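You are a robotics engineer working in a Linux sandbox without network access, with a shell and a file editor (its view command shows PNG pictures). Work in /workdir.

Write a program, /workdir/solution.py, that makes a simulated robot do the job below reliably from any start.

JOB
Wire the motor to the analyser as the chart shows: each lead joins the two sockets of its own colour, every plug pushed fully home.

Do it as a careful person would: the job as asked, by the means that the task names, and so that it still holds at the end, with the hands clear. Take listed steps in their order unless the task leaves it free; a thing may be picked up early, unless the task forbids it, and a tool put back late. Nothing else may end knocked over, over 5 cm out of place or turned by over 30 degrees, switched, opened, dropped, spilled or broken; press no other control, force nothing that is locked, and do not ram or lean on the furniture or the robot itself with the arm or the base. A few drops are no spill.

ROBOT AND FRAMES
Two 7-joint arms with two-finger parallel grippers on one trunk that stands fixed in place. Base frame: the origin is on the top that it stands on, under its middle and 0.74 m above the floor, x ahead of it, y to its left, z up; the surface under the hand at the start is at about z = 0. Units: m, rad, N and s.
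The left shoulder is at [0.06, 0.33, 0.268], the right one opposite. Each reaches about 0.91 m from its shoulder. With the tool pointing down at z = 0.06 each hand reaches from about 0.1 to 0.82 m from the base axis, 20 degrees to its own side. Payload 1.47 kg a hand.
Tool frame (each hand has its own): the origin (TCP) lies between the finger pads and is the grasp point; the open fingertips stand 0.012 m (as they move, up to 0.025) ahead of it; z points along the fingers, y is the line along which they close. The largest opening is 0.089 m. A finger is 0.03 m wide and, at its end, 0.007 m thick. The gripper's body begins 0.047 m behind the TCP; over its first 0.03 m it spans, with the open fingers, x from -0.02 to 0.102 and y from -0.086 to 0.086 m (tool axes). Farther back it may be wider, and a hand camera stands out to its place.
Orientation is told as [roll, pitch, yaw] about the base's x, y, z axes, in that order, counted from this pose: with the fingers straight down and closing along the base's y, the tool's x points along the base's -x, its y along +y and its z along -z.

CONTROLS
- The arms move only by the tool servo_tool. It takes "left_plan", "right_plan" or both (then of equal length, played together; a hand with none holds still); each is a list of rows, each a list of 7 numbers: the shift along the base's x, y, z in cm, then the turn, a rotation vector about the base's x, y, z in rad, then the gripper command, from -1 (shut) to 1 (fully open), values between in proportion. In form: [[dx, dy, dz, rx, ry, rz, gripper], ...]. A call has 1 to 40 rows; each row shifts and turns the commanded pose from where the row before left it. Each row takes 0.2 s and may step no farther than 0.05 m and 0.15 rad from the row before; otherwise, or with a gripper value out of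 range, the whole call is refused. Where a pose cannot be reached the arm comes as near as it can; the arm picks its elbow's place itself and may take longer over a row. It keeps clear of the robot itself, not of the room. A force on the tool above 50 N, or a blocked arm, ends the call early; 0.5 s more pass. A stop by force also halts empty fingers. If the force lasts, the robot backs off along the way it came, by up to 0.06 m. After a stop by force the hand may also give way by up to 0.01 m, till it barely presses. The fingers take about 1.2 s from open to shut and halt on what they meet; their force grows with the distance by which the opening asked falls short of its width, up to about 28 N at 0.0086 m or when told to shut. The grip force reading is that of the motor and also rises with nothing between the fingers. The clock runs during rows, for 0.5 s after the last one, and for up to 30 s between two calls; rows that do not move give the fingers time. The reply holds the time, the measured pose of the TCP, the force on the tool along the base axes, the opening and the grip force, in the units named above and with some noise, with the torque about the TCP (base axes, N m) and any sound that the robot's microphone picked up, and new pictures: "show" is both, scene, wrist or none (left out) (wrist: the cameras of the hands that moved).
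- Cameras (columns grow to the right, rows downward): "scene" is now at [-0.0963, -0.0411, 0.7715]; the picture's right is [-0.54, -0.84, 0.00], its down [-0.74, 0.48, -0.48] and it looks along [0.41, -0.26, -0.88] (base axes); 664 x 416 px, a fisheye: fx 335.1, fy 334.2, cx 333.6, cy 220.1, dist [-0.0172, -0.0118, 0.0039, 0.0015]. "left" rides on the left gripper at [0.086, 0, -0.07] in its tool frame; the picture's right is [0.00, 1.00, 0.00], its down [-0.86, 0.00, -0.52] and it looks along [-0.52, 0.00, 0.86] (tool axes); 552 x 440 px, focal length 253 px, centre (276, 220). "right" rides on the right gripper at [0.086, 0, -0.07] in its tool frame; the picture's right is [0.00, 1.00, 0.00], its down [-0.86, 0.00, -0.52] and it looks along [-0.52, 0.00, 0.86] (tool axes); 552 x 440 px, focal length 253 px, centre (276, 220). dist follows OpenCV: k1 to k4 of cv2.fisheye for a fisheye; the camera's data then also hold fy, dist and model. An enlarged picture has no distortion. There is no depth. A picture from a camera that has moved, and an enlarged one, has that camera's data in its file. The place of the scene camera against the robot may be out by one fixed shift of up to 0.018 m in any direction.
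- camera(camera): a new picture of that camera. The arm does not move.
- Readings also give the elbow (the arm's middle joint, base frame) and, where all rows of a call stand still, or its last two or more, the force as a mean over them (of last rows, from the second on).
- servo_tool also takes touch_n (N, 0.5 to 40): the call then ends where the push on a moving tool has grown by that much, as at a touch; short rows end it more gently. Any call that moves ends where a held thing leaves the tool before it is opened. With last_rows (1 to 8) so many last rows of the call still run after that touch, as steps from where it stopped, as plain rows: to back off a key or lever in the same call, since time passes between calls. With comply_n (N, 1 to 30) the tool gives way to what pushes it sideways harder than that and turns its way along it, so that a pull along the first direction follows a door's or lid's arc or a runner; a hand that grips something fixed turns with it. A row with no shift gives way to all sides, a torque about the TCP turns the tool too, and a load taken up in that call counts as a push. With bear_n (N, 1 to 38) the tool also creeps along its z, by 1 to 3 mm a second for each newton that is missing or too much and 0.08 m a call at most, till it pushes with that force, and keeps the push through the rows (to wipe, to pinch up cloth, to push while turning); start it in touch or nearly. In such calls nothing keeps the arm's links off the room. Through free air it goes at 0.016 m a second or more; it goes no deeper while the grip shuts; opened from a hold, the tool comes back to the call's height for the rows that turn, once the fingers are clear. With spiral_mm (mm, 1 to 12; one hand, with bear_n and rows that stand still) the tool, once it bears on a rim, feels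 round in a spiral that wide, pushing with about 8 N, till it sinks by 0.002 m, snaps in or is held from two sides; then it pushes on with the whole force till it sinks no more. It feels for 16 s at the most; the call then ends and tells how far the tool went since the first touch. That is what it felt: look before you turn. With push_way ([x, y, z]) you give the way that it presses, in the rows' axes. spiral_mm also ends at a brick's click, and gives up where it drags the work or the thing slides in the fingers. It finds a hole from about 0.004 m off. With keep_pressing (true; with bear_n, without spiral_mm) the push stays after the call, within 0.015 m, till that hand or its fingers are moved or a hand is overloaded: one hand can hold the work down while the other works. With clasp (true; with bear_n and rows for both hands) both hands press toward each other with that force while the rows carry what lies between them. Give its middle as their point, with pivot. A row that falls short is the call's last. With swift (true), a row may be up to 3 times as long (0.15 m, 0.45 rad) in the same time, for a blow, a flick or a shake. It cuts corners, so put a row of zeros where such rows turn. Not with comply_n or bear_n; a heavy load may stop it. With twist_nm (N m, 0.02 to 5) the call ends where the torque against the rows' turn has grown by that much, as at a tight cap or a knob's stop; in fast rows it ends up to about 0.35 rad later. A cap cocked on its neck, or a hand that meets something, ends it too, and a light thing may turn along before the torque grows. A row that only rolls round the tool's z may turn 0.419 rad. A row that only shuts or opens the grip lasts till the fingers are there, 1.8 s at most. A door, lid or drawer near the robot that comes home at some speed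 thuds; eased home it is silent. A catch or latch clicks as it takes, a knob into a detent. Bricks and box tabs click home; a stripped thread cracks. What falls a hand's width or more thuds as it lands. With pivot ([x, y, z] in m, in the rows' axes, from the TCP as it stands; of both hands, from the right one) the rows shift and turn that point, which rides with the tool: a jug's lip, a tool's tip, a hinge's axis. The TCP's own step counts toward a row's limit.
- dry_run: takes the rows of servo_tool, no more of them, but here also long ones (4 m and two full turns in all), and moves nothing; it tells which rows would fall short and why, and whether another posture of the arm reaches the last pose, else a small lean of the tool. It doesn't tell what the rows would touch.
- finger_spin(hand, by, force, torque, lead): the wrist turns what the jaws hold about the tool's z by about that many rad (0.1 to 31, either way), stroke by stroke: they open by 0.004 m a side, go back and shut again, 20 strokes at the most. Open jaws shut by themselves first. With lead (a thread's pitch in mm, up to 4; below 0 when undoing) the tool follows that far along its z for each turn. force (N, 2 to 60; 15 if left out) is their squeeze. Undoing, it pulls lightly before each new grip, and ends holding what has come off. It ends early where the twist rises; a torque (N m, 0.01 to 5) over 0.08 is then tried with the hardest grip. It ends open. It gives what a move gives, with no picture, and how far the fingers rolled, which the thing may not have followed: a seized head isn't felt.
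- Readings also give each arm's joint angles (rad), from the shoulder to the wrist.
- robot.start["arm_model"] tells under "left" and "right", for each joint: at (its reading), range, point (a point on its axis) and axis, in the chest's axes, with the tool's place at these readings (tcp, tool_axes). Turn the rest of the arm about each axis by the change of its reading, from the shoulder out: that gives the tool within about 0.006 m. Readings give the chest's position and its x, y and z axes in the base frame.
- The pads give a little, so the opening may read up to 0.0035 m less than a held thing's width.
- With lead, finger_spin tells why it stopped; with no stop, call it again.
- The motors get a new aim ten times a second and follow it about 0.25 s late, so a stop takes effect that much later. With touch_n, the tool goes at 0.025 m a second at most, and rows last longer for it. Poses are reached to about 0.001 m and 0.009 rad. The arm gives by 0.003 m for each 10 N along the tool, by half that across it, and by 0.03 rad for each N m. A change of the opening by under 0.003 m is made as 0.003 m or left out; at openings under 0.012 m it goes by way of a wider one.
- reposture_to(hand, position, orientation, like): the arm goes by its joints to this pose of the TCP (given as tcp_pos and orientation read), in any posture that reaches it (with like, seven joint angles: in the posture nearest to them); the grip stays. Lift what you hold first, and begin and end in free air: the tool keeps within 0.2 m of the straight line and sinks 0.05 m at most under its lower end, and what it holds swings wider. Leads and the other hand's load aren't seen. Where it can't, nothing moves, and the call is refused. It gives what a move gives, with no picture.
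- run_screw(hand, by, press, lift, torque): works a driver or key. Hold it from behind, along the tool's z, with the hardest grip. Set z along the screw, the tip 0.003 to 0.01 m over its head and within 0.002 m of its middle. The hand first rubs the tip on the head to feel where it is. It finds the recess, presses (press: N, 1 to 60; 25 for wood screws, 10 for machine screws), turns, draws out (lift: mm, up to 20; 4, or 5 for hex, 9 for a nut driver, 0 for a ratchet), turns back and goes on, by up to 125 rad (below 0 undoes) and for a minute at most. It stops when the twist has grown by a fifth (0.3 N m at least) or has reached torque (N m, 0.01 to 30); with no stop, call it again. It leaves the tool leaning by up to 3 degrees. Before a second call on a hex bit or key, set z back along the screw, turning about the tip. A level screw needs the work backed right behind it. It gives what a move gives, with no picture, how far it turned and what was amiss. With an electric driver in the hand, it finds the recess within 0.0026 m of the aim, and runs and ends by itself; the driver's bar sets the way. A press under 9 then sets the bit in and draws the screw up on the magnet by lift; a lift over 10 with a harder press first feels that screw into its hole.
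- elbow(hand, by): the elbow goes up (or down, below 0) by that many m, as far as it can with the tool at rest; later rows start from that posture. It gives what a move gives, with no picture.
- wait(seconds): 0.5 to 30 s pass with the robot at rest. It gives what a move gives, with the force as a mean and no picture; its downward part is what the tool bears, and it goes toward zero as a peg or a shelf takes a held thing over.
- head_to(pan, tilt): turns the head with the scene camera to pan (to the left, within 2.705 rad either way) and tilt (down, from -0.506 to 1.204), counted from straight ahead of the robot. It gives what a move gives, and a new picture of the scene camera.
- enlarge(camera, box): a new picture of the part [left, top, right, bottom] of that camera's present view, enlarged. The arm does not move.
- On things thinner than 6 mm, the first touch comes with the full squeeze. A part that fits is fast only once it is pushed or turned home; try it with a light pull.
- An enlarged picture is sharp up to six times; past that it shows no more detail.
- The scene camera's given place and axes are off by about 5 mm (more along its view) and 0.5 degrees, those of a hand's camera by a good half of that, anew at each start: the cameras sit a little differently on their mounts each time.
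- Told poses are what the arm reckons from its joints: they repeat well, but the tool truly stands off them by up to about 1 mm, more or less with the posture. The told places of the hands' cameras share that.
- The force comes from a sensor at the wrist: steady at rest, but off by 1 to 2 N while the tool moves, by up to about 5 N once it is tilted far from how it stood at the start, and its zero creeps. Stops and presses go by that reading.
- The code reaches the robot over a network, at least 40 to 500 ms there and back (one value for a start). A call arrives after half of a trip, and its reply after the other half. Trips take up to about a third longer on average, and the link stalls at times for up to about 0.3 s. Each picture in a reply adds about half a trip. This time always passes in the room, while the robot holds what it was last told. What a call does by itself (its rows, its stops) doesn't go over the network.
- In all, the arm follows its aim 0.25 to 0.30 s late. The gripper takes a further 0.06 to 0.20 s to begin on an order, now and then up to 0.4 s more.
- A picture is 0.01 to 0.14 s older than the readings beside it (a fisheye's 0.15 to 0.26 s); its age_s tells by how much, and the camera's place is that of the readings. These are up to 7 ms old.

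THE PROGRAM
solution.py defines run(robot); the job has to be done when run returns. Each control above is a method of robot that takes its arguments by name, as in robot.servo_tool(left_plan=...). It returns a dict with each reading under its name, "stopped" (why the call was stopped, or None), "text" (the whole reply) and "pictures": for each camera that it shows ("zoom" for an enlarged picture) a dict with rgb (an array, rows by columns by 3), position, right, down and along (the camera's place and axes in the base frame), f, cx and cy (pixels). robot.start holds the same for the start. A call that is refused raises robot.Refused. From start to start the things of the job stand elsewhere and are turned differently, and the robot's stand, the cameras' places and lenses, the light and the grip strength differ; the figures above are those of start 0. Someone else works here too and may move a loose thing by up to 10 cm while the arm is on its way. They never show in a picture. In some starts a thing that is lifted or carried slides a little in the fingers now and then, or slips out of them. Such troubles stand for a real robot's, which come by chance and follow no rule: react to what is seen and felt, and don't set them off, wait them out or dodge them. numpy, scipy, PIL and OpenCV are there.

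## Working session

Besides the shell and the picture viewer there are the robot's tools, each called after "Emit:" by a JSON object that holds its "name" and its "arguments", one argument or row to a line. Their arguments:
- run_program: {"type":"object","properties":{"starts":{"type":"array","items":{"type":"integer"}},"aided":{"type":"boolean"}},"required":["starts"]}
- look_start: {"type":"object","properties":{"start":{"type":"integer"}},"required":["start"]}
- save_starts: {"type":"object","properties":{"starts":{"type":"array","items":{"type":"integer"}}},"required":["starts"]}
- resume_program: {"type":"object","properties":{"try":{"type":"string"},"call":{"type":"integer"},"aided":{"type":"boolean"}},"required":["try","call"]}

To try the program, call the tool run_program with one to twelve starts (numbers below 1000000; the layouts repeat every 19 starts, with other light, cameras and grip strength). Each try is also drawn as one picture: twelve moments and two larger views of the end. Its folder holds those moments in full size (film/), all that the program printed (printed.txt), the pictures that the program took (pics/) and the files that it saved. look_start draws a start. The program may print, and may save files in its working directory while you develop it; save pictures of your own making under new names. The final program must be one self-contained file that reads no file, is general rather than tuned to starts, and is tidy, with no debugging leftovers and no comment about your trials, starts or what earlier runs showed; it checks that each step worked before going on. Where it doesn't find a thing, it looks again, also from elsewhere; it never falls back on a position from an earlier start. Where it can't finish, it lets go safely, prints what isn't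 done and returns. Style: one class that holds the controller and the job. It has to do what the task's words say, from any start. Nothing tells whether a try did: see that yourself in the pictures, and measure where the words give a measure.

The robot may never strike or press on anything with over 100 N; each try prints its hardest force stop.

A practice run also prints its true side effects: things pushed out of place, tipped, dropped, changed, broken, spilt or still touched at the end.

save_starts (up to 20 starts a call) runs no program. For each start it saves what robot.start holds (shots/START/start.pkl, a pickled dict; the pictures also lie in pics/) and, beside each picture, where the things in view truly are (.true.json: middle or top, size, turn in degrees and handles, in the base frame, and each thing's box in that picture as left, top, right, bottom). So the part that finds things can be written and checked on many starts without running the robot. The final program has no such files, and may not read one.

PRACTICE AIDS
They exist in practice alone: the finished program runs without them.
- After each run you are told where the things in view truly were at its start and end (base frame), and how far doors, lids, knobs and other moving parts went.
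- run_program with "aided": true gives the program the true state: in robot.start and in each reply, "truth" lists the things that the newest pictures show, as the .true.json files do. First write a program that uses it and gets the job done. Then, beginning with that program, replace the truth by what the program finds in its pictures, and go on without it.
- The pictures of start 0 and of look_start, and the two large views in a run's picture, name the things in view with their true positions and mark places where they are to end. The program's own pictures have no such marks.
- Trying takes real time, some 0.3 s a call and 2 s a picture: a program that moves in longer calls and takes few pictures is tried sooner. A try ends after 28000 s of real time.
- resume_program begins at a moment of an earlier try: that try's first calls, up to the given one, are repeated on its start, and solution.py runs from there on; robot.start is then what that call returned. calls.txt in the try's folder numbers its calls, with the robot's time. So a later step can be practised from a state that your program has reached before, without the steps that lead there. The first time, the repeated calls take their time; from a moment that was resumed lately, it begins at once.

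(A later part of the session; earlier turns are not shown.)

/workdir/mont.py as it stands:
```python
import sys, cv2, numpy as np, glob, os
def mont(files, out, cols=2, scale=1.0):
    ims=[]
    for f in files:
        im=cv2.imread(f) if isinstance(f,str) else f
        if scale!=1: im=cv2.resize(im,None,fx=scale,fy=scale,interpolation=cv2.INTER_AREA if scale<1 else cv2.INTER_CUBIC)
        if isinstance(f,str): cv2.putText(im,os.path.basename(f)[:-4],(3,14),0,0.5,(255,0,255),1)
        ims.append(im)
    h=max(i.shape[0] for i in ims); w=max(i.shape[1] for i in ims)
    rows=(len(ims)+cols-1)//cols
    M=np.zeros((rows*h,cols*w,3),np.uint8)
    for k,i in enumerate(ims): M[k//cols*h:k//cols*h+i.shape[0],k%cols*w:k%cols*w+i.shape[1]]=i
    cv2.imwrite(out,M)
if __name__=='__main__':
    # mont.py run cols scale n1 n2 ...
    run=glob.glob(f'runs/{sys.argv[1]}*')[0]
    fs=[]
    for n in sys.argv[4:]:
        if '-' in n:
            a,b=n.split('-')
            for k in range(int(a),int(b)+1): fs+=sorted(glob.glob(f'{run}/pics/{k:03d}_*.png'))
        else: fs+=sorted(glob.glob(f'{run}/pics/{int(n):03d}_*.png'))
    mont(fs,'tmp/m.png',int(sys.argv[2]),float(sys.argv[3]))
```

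View /workdir/tmp/m.png

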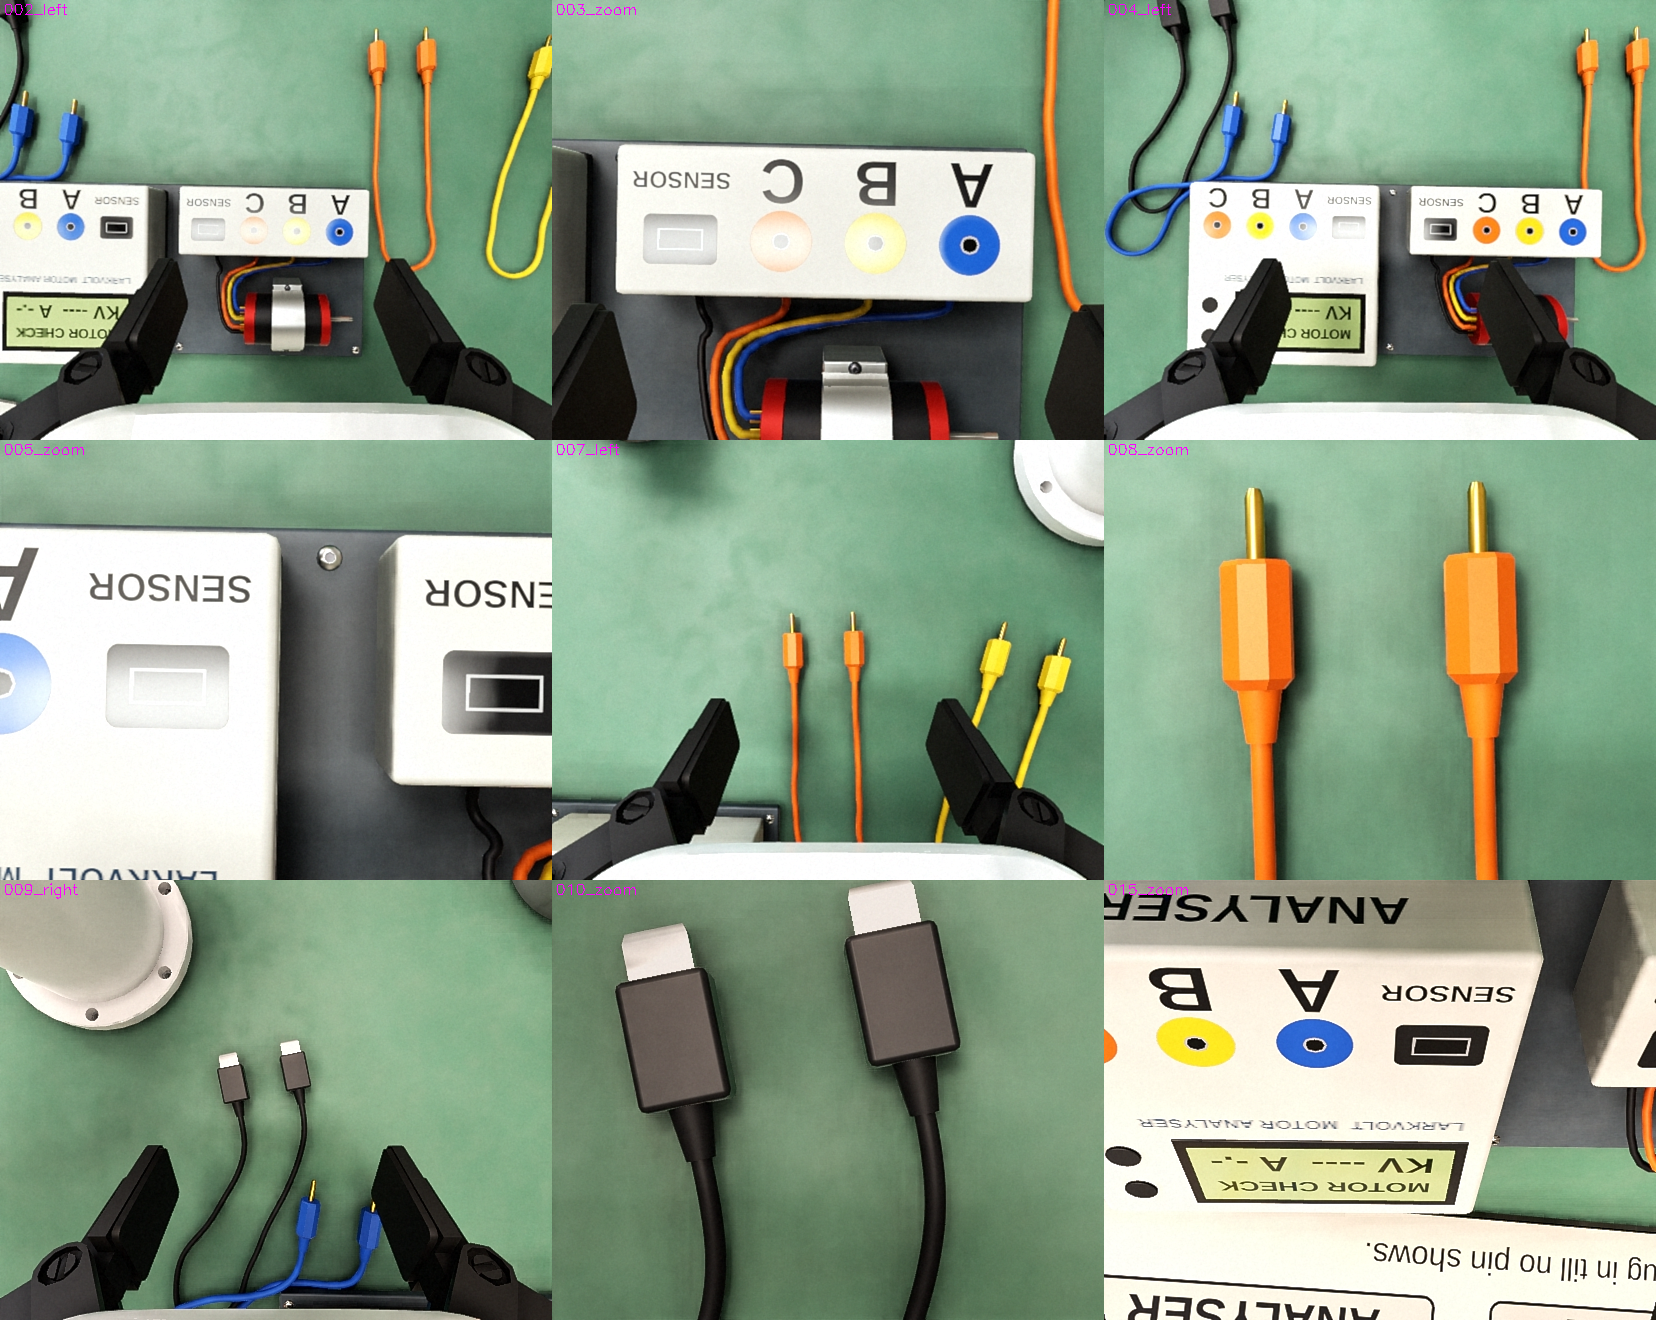

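```bash
cd /workdir; mkdir -p dev; cat > dev/lib0.py <<'EOF'
import numpy as np, time, os, sys, pickle
from scipy.spatial.transform import Rotation as Rot
R0=np.diag([-1.,1,-1])
def ori(r=0,p=0,y=0): return Rot.from_euler('xyz',[r,p,y]).as_matrix()@R0
class C:
    def __init__(s,robot):
        s.r=robot; s.st=robot.start; s.g={'left':1,'right':1}; s.log=[]
    def pose(s,h): return np.array(s.st[h+'_tcp_pos']), ori(*s.st[h+'_orientation'])
    def keep(s,d,tag):
        s.log.append((tag,d)); 
    def save(s): pickle.dump(s.log,open('log.pkl','wb'))
    def move(s,h,p,R,g=None,step=0.04,hold=1,**k):
        p0,Ra=s.pose(h)
        if g is not None: s.g[h]=g
        d=np.array(p)-p0; w=Rot.from_matrix(R@Ra.T).as_rotvec()
        n=int(max(1,np.ceil(np.linalg.norm(d)/step),np.ceil(np.linalg.norm(w)/0.13)))
        rows=[[*(d*100/n),*(w/n),s.g[h]]]*n+[[0]*6+[s.g[h]]]*hold
        t=time.time()
        s.st=s.r.servo_tool(**{h+'_plan':[[float(x) for x in r] for r in rows]},**k)
        s.keep(s.st,h)
        print(h,np.round(p,4),'->',s.st[h+'_tcp_pos'],s.st[h+'_orientation'],'F',s.st[h+'_ft_force'],'w',s.st[h+'_width'],s.st[h+'_grip_force'],s.st['stopped'],s.st['t'],'q',s.st[h+'_joint angles'],'%.1f'%(time.time()-t))
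        ex=[l for l in s.st['text'].split('\n') if not l.startswith(('t:','left_','right_','chest','head'))]
        if ex: print('   ',ex)
    def grip(s,h,g,**k):
        p,R=s.pose(h); s.move(h,p,R,g,hold=6,**k)
    def look(s,h,c,R,**k):
        s.move(h,np.array(c)-R@np.array([0.086,0,-0.07]),R,show='wrist',**k)
    def aim(s,h,t,R,d,**k):
        s.look(h,np.array(t)-R@np.array([-0.517,0,0.856])*d,R,**k)
    def zoom(s,cam,P,w=150):
        pic=s.r.camera(camera=cam)['pictures'][cam]
        v=np.array(P)-pic['position']; u=pic['f']*np.array([v@pic['right'],v@pic['down']])/(v@pic['along'])+[pic['cx'],pic['cy']]
        H,W=pic['rgb'].shape[:2]; hh=w*H/W
        l=np.clip(u[0]-w/2,0,W-w); t=np.clip(u[1]-hh/2,0,H-hh)
        z=s.r.enlarge(camera=cam,box=[int(l),int(t),int(l+w),int(t+hh)]); s.keep(z,'zoom'+cam); return z
EOF
cat > solution.py <<'EOF'
import sys; sys.path.insert(0,'/workdir/dev')
from lib0 import *
def run(robot):
    c=C(robot)
    # rig views
    T=np.array([0.335,-0.05,0.04])
    c.move('right',[0.33,-0.4,0.3],ori())
    for yaw,pit in [(0,0.1),(0.8,0.1),(1.6,0.1),(2.4,0.1),(3.14,0.1),(2.4,0.5),(1.6,0.9),(0.8,0.5)]:
        c.aim('left',T,ori(0,pit,yaw),0.27)
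    c.move('left',[0.35,0.15,0.25],ori(0,0,0.8))
    c.move('left',[0.35,0.35,0.3],ori())
    for yaw,pit in [(0,0.1),(-0.8,0.1),(-1.6,0.1),(-2.4,0.1),(-3.14,0.1),(-2.4,0.5),(-1.6,0.9),(-0.8,0.5)]:
        c.aim('right',T,ori(0,pit,yaw),0.27)
    c.move('right',[0.35,-0.25,0.25],ori(0,0,0))
    # look at the left gripper
    R=ori(0,-1.028,0.6)
    c.move('right',[0.35,-0.25,0.25],ori(0,-0.5,0.6))
    c.move('left',[0.35,0.15,0.25],ori(0,0,0),g=-0.7)
    c.aim('right',[0.35,0.15,0.33],ori(0,-1.028,1.5708),0.33)
    c.zoom('right',[0.35,0.15,0.28],150)
    c.move('left',[0.35,0.15,0.25],ori(0,0,1.5708),g=-0.7)
    c.zoom('right',[0.35,0.15,0.28],150)
    c.grip('left',1)
    c.zoom('right',[0.35,0.15,0.28],150)
    c.grip('left',-0.3)
    c.zoom('right',[0.35,0.15,0.28],150)
    c.keep(robot.head_to(pan=0,tilt=1.2),'head')
    c.save()
EOF
```

```text
(no output)
```

Emit:
{"name": "run_program", "arguments": {
  "starts": [0],
  "aided": true
}}

```text
start 0: the program ran to its end; ended at 57 s after 35 calls; force stops 0; side effects: pressed on wallx+ with the arm or base; picture: runs/003_start0/film.png
truly, at the start (base frame, m): blue phase lead middle [0.315, -0.233, 0.004]; blue phase plug middle [0.255, -0.146, 0.006], turned 81.0 degrees; blue phase plug middle [0.248, -0.187, 0.006], turned 81.0 degrees; yellow phase lead middle [0.308, 0.246, 0.003]; yellow phase plug middle [0.211, 0.294, 0.006], turned 75.0 degrees; yellow phase plug middle [0.2, 0.253, 0.006], turned 75.0 degrees; orange phase lead middle [0.301, 0.138, 0.003]; orange phase plug middle [0.194, 0.155, 0.006], turned 92.0 degrees; orange phase plug middle [0.196, 0.113, 0.006], turned 92.0 degrees; sensor lead middle [0.254, -0.234, 0.003]; sensor plug middle [0.152,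 -0.196, 0.006], turned 102.0 degrees; sensor plug middle [0.161, -0.238, 0.006], turned 102.0 degrees; wiring chart middle [0.613, -0.073, 0.133], turned -101.0 degrees; motor test rig middle [0.375, -0.053, 0.027], turned -91.0 degrees
truly, at the end (base frame, m): blue phase lead middle [0.315, -0.233, 0.004]; blue phase plug middle [0.255, -0.146, 0.006], turned 81.0 degrees; blue phase plug middle [0.248, -0.187, 0.006], turned 81.0 degrees; yellow phase lead middle [0.308, 0.246, 0.003]; yellow phase plug middle [0.211, 0.294, 0.006], turned 75.0 degrees; yellow phase plug middle [0.2, 0.253, 0.006], turned 75.0 degrees; orange phase lead middle [0.301, 0.138, 0.003]; orange phase plug middle [0.194, 0.155, 0.006], turned 92.0 degrees; orange phase plug middle [0.196, 0.113, 0.006], turned 92.0 degrees; sensor lead middle [0.254, -0.234, 0.003]; sensor plug middle [0.152, -0.196, 0.006], turned 102.0 degrees; sensor plug middle [0.161, -0.238, 0.006], turned 102.0 degrees; motor test rig middle [0.375, -0.053, 0.027], turned -91.0 degrees; wiring chart middle [0.613, -0.073, 0.133], turned -101.0 degrees
 [6.283, -0.349]", 'hardest press of base, trunk or arm so far: 287 N', 'stops so far: 9']
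left [0.35 0.15 0.25] -> [0.3226, 0.0116, 0.1777] [0.016, 0.682, 1.81] F [-0.3, 0.9, -0.1] w 0.0428 1.4 stopped in row 3 (left hand): the arm was blocked (forearm on something outside); the commanded pose is now the measured one 43.6 q [1.569, -0.531, -0.834, 2.845, 0.124, 0.103, -0.761] 0.3
    ["left joints allow a turn about the tool's z of: [3.316, -4.538]", 'the left forearm leant on something, up to 46 N', 'hardest press of base, trunk or arm so far: 287 N', 'stops so far: 10', 'stopped in row 3 (left hand): the arm was blocked (forearm on something outside); the commanded pose is now the measured one']
right [ 0.35   -0.0756  0.3673] -> [0.3499, -0.1085, 0.3452] [0.068, -0.923, 1.327] F [-0.2, -0.3, 0.1] w 0.0888 0.0 None 46.0 q [2.023, -2.016, -0.824, 2.581, -1.19, 1.408, -3.06] 1.1
    ['right hand out of reach, approached as far as the arm can: row 8 (row 8: joint 2, 7 at its end (1 is at the shoulder); short by 0.017 m and 0.087 rad)', "right joints allow a turn about the tool's z of: [6.283, 0.0]", 'the left forearm leant on something, up to 6 N', 'hardest press of base, trunk or arm so far: 287 N', 'stops so far: 10']
left [0.35 0.15 0.25] -> [0.3202, 0.0017, 0.18] [0.002, 0.651, 1.78] F [-0.5, 1.1, -0.1] w 0.0131 0.0 stopped in row 2 (left hand): the arm was blocked (forearm on something outside); the commanded pose is now the measured one 48.2 q [1.569, -0.492, -0.792, 2.806, 0.122, 0.145, -0.738] 0.5
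    ["left joints allow a turn about the tool's z of: [3.316, -4.538]", 'the left forearm leant on something, up to 47 N', 'hardest press of base, trunk or arm so far: 287 N', 'stops so far: 11', 'stopped in row 2 (left hand): the arm was blocked (forearm on something outside); the commanded pose is now the measured one']
left [0.3202 0.0017 0.18  ] -> [0.3202, 0.0016, 0.1799] [0.002, 0.651, 1.78] F [-0.5, 1.1, 0.0] w 0.0888 0.1 None 51.6 q [1.571, -0.492, -0.796, 2.808, 0.122, 0.143, -0.74] 1.0
    ["left joints allow a turn about the tool's z of: [3.316, -4.538]", 'hardest press of base, trunk or arm so far: 287 N', 'stops so far: 11']
left [0.3202 0.0016 0.1799] -> [0.3202, 0.0016, 0.1799] [0.002, 0.651, 1.78] F [-0.4, 1.1, -0.1] w 0.0313 0.1 None 54.8 q [1.571, -0.492, -0.796, 2.808, 0.122, 0.143, -0.74] 0.7
    ["left joints allow a turn about the tool's z of: [3.316, -4.538]", 'hardest press of base, trunk or arm so far: 287 N', 'stops so far: 11']
```

```bash
cd /workdir; cut -c1-330 runs/003_start0/printed.txt | head -48
```

```text
right [ 0.33 -0.4   0.3 ] -> [0.3297, -0.4003, 0.2999] [0.0, 0.0, 0.002] F [-0.1, -0.1, -0.1] w 0.0888 0.1 None 2.2 q [0.806, -0.995, -0.665, 2.389, -0.545, 1.623, -2.772] 0.7
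    ["right joints allow a turn about the tool's z of: [6.283, -1.222]"]
left [ 0.2978 -0.05    0.2057] -> [0.2977, -0.0502, 0.2056] [0.007, 0.098, 0.002] F [0.0, 0.3, -0.2] w 0.0888 0.0 None 4.3 q [0.658, -0.002, 0.318, 2.098, 0.087, 1.107, -2.206] 1.0
    ["left joints allow a turn about the tool's z of: [0.698, -5.236]"]
left [ 0.3091 -0.0767  0.2057] -> [0.309, -0.0764, 0.206] [-0.004, 0.104, 0.797] F [-0.2, 0.5, -0.2] w 0.0888 0.1 None 6.6 q [0.658, 0.028, 0.323, 2.082, 0.11, 1.009, -1.421] 0.9
    ["left joints allow a turn about the tool's z of: [1.571, -4.363]"]
left [ 0.3361 -0.0872  0.2057] -> [0.3364, -0.0867, 0.2058] [0.0, 0.098, 1.599] F [-0.3, 0.5, 0.0] w 0.0888 0.0 None 9.0 q [0.667, 0.068, 0.304, 2.053, 0.04, 0.944, -0.597] 1.0
    ["left joints allow a turn about the tool's z of: [2.443, -3.665]"]
left [ 0.3625 -0.0752  0.2057] -> [0.3628, -0.0761, 0.2061] [0.0, 0.103, 2.403] F [-0.3, 0.2, 0.2] w 0.0888 0.1 None 11.3 q [0.677, 0.073, 0.265, 2.049, -0.051, 0.92, 0.232] 1.2
    ["left joints allow a turn about the tool's z of: [3.316, -2.793]"]
left [ 0.3722 -0.0501  0.2057] -> [0.3719, -0.05, 0.205] [-0.004, 0.103, 3.142] F [0.0, 0.0, 0.2] w 0.0888 0.0 None 13.4 q [0.684, 0.054, 0.236, 2.063, -0.117, 0.97, 0.983] 1.0
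    ["left joints allow a turn about the tool's z of: [4.014, -2.094]"]
left [ 0.3127 -0.0296  0.2071] -> [0.3124, -0.0295, 0.2072] [0.002, 0.49, 2.398] F [0.0, 0.4, 0.2] w 0.0888 0.1 None 15.8 q [0.796, -0.347, 0.188, 2.639, -0.14, 0.368, 0.363] 1.2
    ["left joints allow a turn about the tool's z of: [4.189, -3.665]"]
left [0.3323 0.0429 0.1821] -> [0.325, 0.0127, 0.1911] [0.045, 0.723, 1.964] F [0.1, 1.3, -0.3] w 0.0888 0.2 stopped in row 6 (left hand): the arm was blocked (forearm on something outside); the commanded pose is now the measured one 17.6 q [1.466, -0.536, -0.709, 2.882, 0.126, 0.033, -0.604] 0.8
    ["left joints allow a turn about the tool's z of: [3.491, -4.538]", 'the left forearm leant on something, up to 58 N', 'hardest press of base, trunk or arm so far: 56 N', 'stops so far: 1', 'stopped in row 6 (left hand): the arm was blocked (forearm on something outside); the commanded pose is now the measured one']
left [ 0.3561 -0.0283  0.2071] -> [0.3257, 0.0122, 0.1885] [0.037, 0.714, 1.929] F [-0.1, 1.1, -0.1] w 0.0888 0.0 stopped in row 2 (left hand): the arm was blocked (forearm on something outside); the commanded pose is now the measured one 18.6 q [1.489, -0.534, -0.74, 2.871, 0.119, 0.049, -0.635] 0.6
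    ["left joints allow a turn about the tool's z of: [3.491, -4.538]", 'the left forearm leant on something, up to 43 N', 'hardest press of base, trunk or arm so far: 56 N', 'stops so far: 2', 'stopped in row 2 (left hand): the arm was blocked (forearm on something outside); the commanded pose is now the measured one']
left [0.35 0.15 0.25] -> [0.3232, 0.0119, 0.1887] [0.014, 0.697, 1.882] F [0.1, 1.1, -0.2] w 0.0888 0.1 stopped in row 2 (left hand): the arm was blocked (forearm on something outside); the commanded pose is now the measured one 19.6 q [1.475, -0.534, -0.723, 2.862, 0.099, 0.084, -0.648] 0.5
    ["left joints allow a turn about the tool's z of: [3.316, -4.538]", 'the left forearm leant on something, up to 29 N', 'hardest press of base, trunk or arm so far: 56 N', 'stops so far: 3', 'stopped in row 2 (left hand): the arm was blocked (forearm on something outside); the commanded pose is now the measured one']
left [0.35 0.35 0.3 ] -> [0.3206, 0.0119, 0.1875] [0.005, 0.688, 1.859] F [-0.3, 0.9, -0.2] w 0.0888 0.0 stopped in row 2 (left hand): the arm was blocked (forearm on something outside); the commanded pose is now the measured one 20.5 q [1.473, -0.536, -0.721, 2.862, 0.093, 0.096, -0.656] 0.3
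    ["left joints allow a turn about the tool's z of: [3.316, -4.538]", 'the left forearm leant on something, up to 33 N', 'hardest press of base, trunk or arm so far: 56 N', 'stops so far: 4', 'stopped in row 2 (left hand): the arm was blocked (forearm on something outside); the commanded pose is now the measured one']
right [ 0.2978 -0.05    0.2057] -> [0.2967, -0.0682, 0.2069] [-0.003, 0.105, -0.007] F [-2.9, 0.3, -0.7] w 0.0888 0.0 stopped in row 11 (left hand): the arm was blocked (hand on the other arm); the commanded pose is now the measured one 23.3 q [1.204, -0.337, -0.38, 2.407, -0.051, 1.121, -2.264] 1.3
    ["right joints allow a turn about the tool's z of: [5.585, -0.873]", 'the left forearm leant on something, up to 294 N', 'hardest press of base, trunk or arm so far: 287 N', 'stops so far: 5', 'stopped in row 11 (left hand): the arm was blocked (hand on the other arm); the commanded pose is now the measured one']
right [ 0.3091 -0.0233  0.2057] -> [0.2988, -0.0682, 0.2075] [-0.005, 0.099, -0.061] F [-0.3, -4.6, 0.4] w 0.0888 0.1 stopped in row 2 (left hand): the arm was blocked (hand on the other arm); the commanded pose is now the measured one 24.7 q [1.187, -0.337, -0.368, 2.409, -0.049, 1.115, -2.217] 0.7
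    ["right joints allow a turn about the tool's z of: [6.109, -0.873]", 'the left forearm leant on something, up to 98 N', 'hardest press of base, trunk or arm so far: 287 N', 'stops so far: 6', 'stopped in row 2 (left hand): the arm was blocked (hand on the other arm); the commanded pose is now the measured one']
right [ 0.3361 -0.0128  0.2057] -> [0.2979, -0.0682, 0.2082] [0.007, 0.098, -0.059] F [-0.4, 0.0, 0.0] w 0.0888 0.1 stopped in row 1 (left hand): the arm was blocked (hand on the other arm); the commanded pose is now the measured one 25.5 q [1.185, -0.347, -0.368, 2.417, -0.045, 1.107, -2.22] 0.7
    ["right joints allow a turn about the tool's z of: [5.585, -0.873]", 'the left forearm leant on something, up to 37 N', 'hardest press of base, trunk or arm so far: 287 N', 'stops so far: 7', 'stopped in row 1 (left hand): the arm was blocked (hand on the other arm); the commanded pose is now the measured one']
right [ 0.3625 -0.0248  0.2057] -> [0.3024, -0.0651, 0.204] [0.009, 0.092, -0.322] F [-0.5, -1.6, -2.9] w 0.0888 0.0 stopped in row 4 (left hand): the arm was blocked (hand on the other arm); the commanded pose is now the measured one 27.3 q [1.134, -0.339, -0.33, 2.431, -0.023, 1.063, -1.986] 0.9
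    ["right joints allow a turn about the tool's z of: [5.236, -1.92]", 'the left forearm leant on something, up to 88 N', 'hardest press of base, trunk or arm so far: 287 N', 'stops so far: 8', 'stopped in row 4 (left hand): the arm was blocked (hand on the other arm); the commanded pose is now the measured one']
right [ 0.3722 -0.0499  0.2057] -> [0.3074, -0.0645, 0.2031] [0.007, 0.092, -0.522] F [-0.4, -5.0, -0.1] w 0.0888 0.1 stopped in row 4 (left hand): the arm was blocked (forearm on something outside); the commanded pose is now the measured one 29.2 q [1.093, -0.335, -0.302, 2.438, -0.007, 1.04, -1.808] 0.9
    ["right joints allow a turn about the tool's z of: [5.061, -2.094]", 'the left forearm leant on something, up to 82 N', 'hardest press of base, trunk or arm so far: 287 N', 'stops so far: 9', 'stopped in row 4 (left hand): the arm was blocked (forearm on something outside); the commanded pose is now the measured one']
right [ 0.3127 -0.0704  0.2071] -> [0.3134, -0.0698, 0.2087] [0.001, 0.497, -2.4] F [0.0, -0.4, -0.2] w 0.0888 0.1 None 33.2 q [0.614, -0.695, 0.236, 2.878, 0.239, 0.456, -0.094] 1.6
    ["right joints allow a turn about the tool's z of: [3.84, -4.014]", 'the left forearm leant on something, up to 13 N', 'hardest press of base, trunk or arm so far: 287 N', 'stops so far: 9']
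right [ 0.3323 -0.1429  0.1821] -> [0.3329, -0.1428, 0.1816] [-0.005, 0.901, -1.604] F [-0.4, 0.4, -0.4] w 0.0888 0.0 None 35.6 q [1.096, -0.909, -1.037, 2.927, 0.241, 0.555, -1.538] 1.2
    ["right joints allow a turn about the tool's z of: [5.236, -2.443]", 'hardest press of base, trunk or arm so far: 287 N', 'stops so far: 9']
right [ 0.3561 -0.0717  0.2071] -> [0.3555, -0.0714, 0.2068] [0.002, 0.498, -0.799] F [-0.3, 0.4, 0.1] w 0.0888 0.0 None 37.9 q [1.77, -0.433, -1.203, 2.309, 0.101, 1.079, -1.775] 1.0
    ["right joints allow a turn about the tool's z of: [5.061, -2.269]", 'hardest press of base, trunk or arm so far: 287 N', 'stops so far: 9']
right [ 0.35 -0.25  0.25] -> [0.3495, -0.2501, 0.2506] [-0.003, 0.0, 0.0] F [-0.2, -0.3, 0.0] w 0.0888 0.1 None 40.5 q [1.311, -0.923, -0.77, 2.475, -0.595, 1.452, -2.279] 0.8
    ["right joints allow a turn about the tool's z of: [6.283, -1.571]", 'hardest press of base, trunk or arm so far: 287 N', 'stops so far: 9']
right [ 0.35 -0.25  0.25] -> [0.3499, -0.2498, 0.2496] [0.005, -0.498, 0.602] F [0.3, -0.5, -0.2] w 0.0888 0.1 None 42.5 q [1.164, -1.497, -0.775, 2.829, -0.948, 1.251, -2.786] 0.9
    ["right joints allow a turn about the tool's z of: [6.283, -0.349]", 'hardest press of base, trunk or arm so far: 287 N', 'stops so far: 9']
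left [0.35 0.15 0.25] -> [0.3226, 0.0116, 0.1777] [0.016, 0.682, 1.81] F [-0.3, 0.9, -0.1] w 0.0428 1.4 stopped in row 3 (left hand): the arm was blocked (forearm on something outside); the commanded pose is now the measured one 43.6 q [1.569, -0.531, -0.834, 2.845, 0.124, 0.103, -0.761] 0.3
    ["left joints allow a turn about the tool's z of: [3.316, -4.538]", 'the left forearm leant on something, up to 46 N', 'hardest press of base, trunk or arm so far: 287 N', 'stops so far: 10', 'stopped in row 3 (left hand): the arm was blocked (forearm on something outside); the commanded pose is now the measured one']
right [ 0.35   -0.0756  0.3673] -> [0.3499, -0.1085, 0.3452] [0.068, -0.923, 1.327] F [-0.2, -0.3, 0.1] w 0.0888 0.0 None 46.0 q [2.023, -2.016, -0.824, 2.581, -1.19, 1.408, -3.06] 1.1
    ['right hand out of reach, approached as far as the arm can: row 8 (row 8: joint 2, 7 at its end (1 is at the shoulder); short by 0.017 m and 0.087 rad)', "right joints allow a turn about the tool's z of: [6.283, 0.0]", 'the left forearm leant on something, up to 6 N', 'hardest press of base, trunk or arm so far: 287 N', 'st
left [0.35 0.15 0.25] -> [0.3202, 0.0017, 0.18] [0.002, 0.651, 1.78] F [-0.5, 1.1, -0.1] w 0.0131 0.0 stopped in row 2 (left hand): the arm was blocked (forearm on something outside); the commanded pose is now the measured one 48.2 q [1.569, -0.492, -0.792, 2.806, 0.122, 0.145, -0.738] 0.5
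    ["left joints allow a turn about the tool's z of: [3.316, -4.538]", 'the left forearm leant on something, up to 47 N', 'hardest press of base, trunk or arm so far: 287 N', 'stops so far: 11', 'stopped in row 2 (left hand): the arm was blocked (forearm on something outside); the commanded pose is now the measured one']
```

View /workdir/runs/003_start0/film.png

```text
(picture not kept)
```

```bash
cd /workdir; cat > dev/vis0.py <<'EOF'
import numpy as np, cv2, pickle, json
def project(pic,P):
    P=np.asarray(P,float); v=P-np.asarray(pic['position'])
    x,y,z=v@np.asarray(pic['right']),v@np.asarray(pic['down']),v@np.asarray(pic['along'])
    if pic.get('model')=='fisheye':
        r=np.hypot(x,y); th=np.arctan2(r,z); k=pic['dist']
        td=th*(1+k[0]*th**2+k[1]*th**4+k[2]*th**6+k[3]*th**8); s=td/np.maximum(r,1e-9)
        return np.stack([pic['f']*x*s+pic['cx'],pic['fy']*y*s+pic['cy']],-1)
    z=np.where(z>1e-3,z,np.nan)
    return np.stack([pic['f']*x/z+pic['cx'],pic.get('fy',pic['f'])*y/z+pic['cy']],-1)
def ortho(pic,x0,x1,y0,y1,res,z=0):
    X,Y=np.meshgrid(np.arange(x1,x0,-res),np.arange(y1,y0,-res),indexing='ij')
    uv=np.nan_to_num(project(pic,np.stack([X,Y,np.full_like(X,z)],-1)),nan=-10).astype(np.float32)-0.5
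    return cv2.remap(pic['rgb'],uv[...,0],uv[...,1],cv2.INTER_LINEAR)
def loadpic(f):
    p=json.load(open(f[:-4]+'.json')); p={k:(np.array(v) if isinstance(v,list) else v) for k,v in p.items()}
    p['rgb']=cv2.imread(f)[...,::-1].copy(); return p
EOF
python3 -c "
import sys; sys.path.insert(0,'dev')
from vis0 import *
from mont import mont
ims=[]
for i in range(19):
    d=pickle.load(open(f'shots/{i}/start.pkl','rb'))
    im=ortho(d['pictures']['scene'],-0.2,0.9,-0.7,0.8,0.004)[...,::-1].copy()
    for x in np.arange(-0.2,0.9,0.1):
        for y in np.arange(-0.7,0.81,0.1):
            cv2.circle(im,(int(round((0.8-y)/0.004)),int(round((0.9-x)/0.004))),2 if abs(x)<0.01 or abs(y)<0.01 else 1,(0,0,255),-1)
    cv2.putText(im,str(i),(3,14),0,0.5,(255,0,255),1)
    ims.append(im)
mont(ims,'tmp/m.png',4)
"
```

```text
(no output)
```

View /workdir/tmp/m.png

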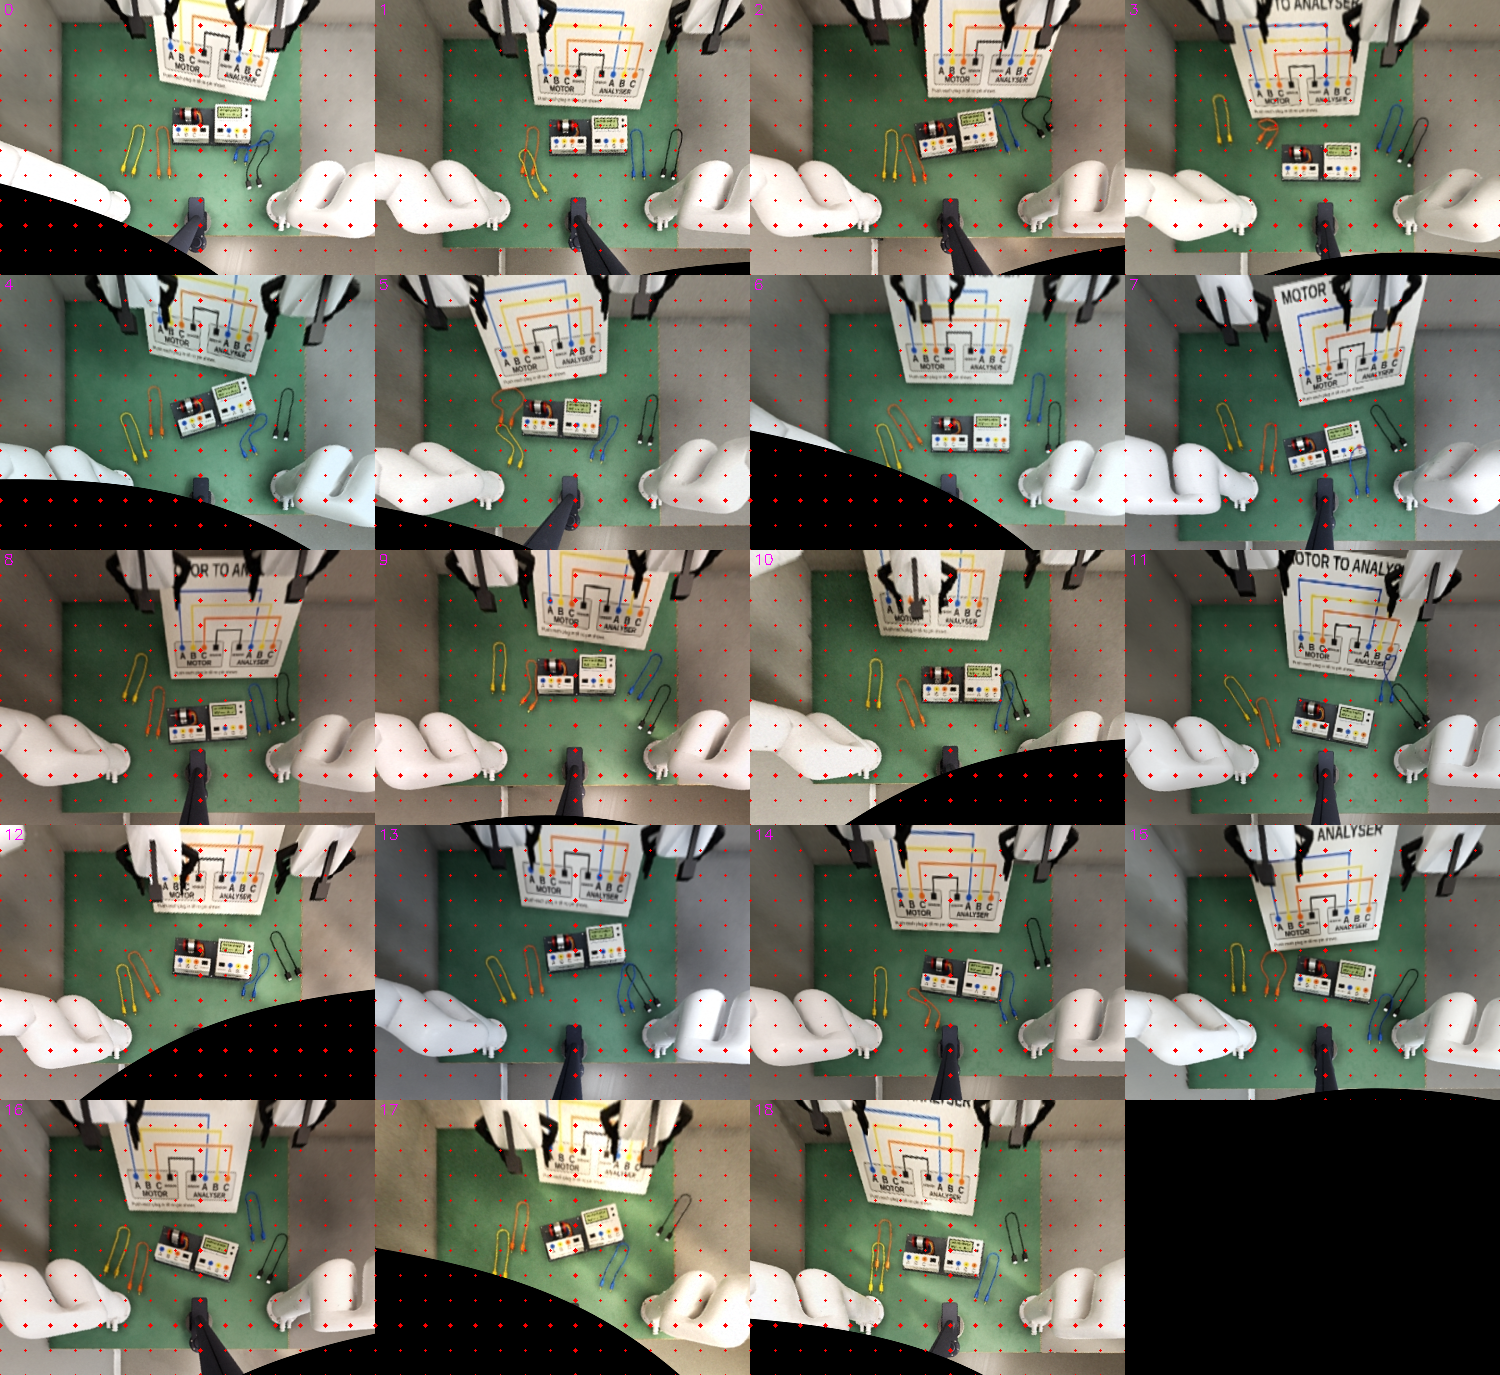

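```bash
cd /workdir; ls runs/003_start0/pics/*.png | tail -16; python3 - <<'EOF'
import glob
from mont import mont
fs=sorted(glob.glob('runs/003_start0/pics/*.png'))
mont(fs[3:9]+fs[-3:],'tmp/m.png',3)
EOF
```

```text
runs/003_start0/pics/018_right.png
runs/003_start0/pics/019_right.png
runs/003_start0/pics/020_right.png
runs/003_start0/pics/021_right.png
runs/003_start0/pics/023_right.png
runs/003_start0/pics/024_right.png
runs/003_start0/pics/029_right.png
runs/003_start0/pics/031_right.png
runs/003_start0/pics/032_zoom.png
runs/003_start0/pics/034_right.png
runs/003_start0/pics/035_zoom.png
runs/003_start0/pics/038_right.png
runs/003_start0/pics/039_zoom.png
runs/003_start0/pics/041_right.png
runs/003_start0/pics/042_zoom.png
runs/003_start0/pics/043_scene.png
```

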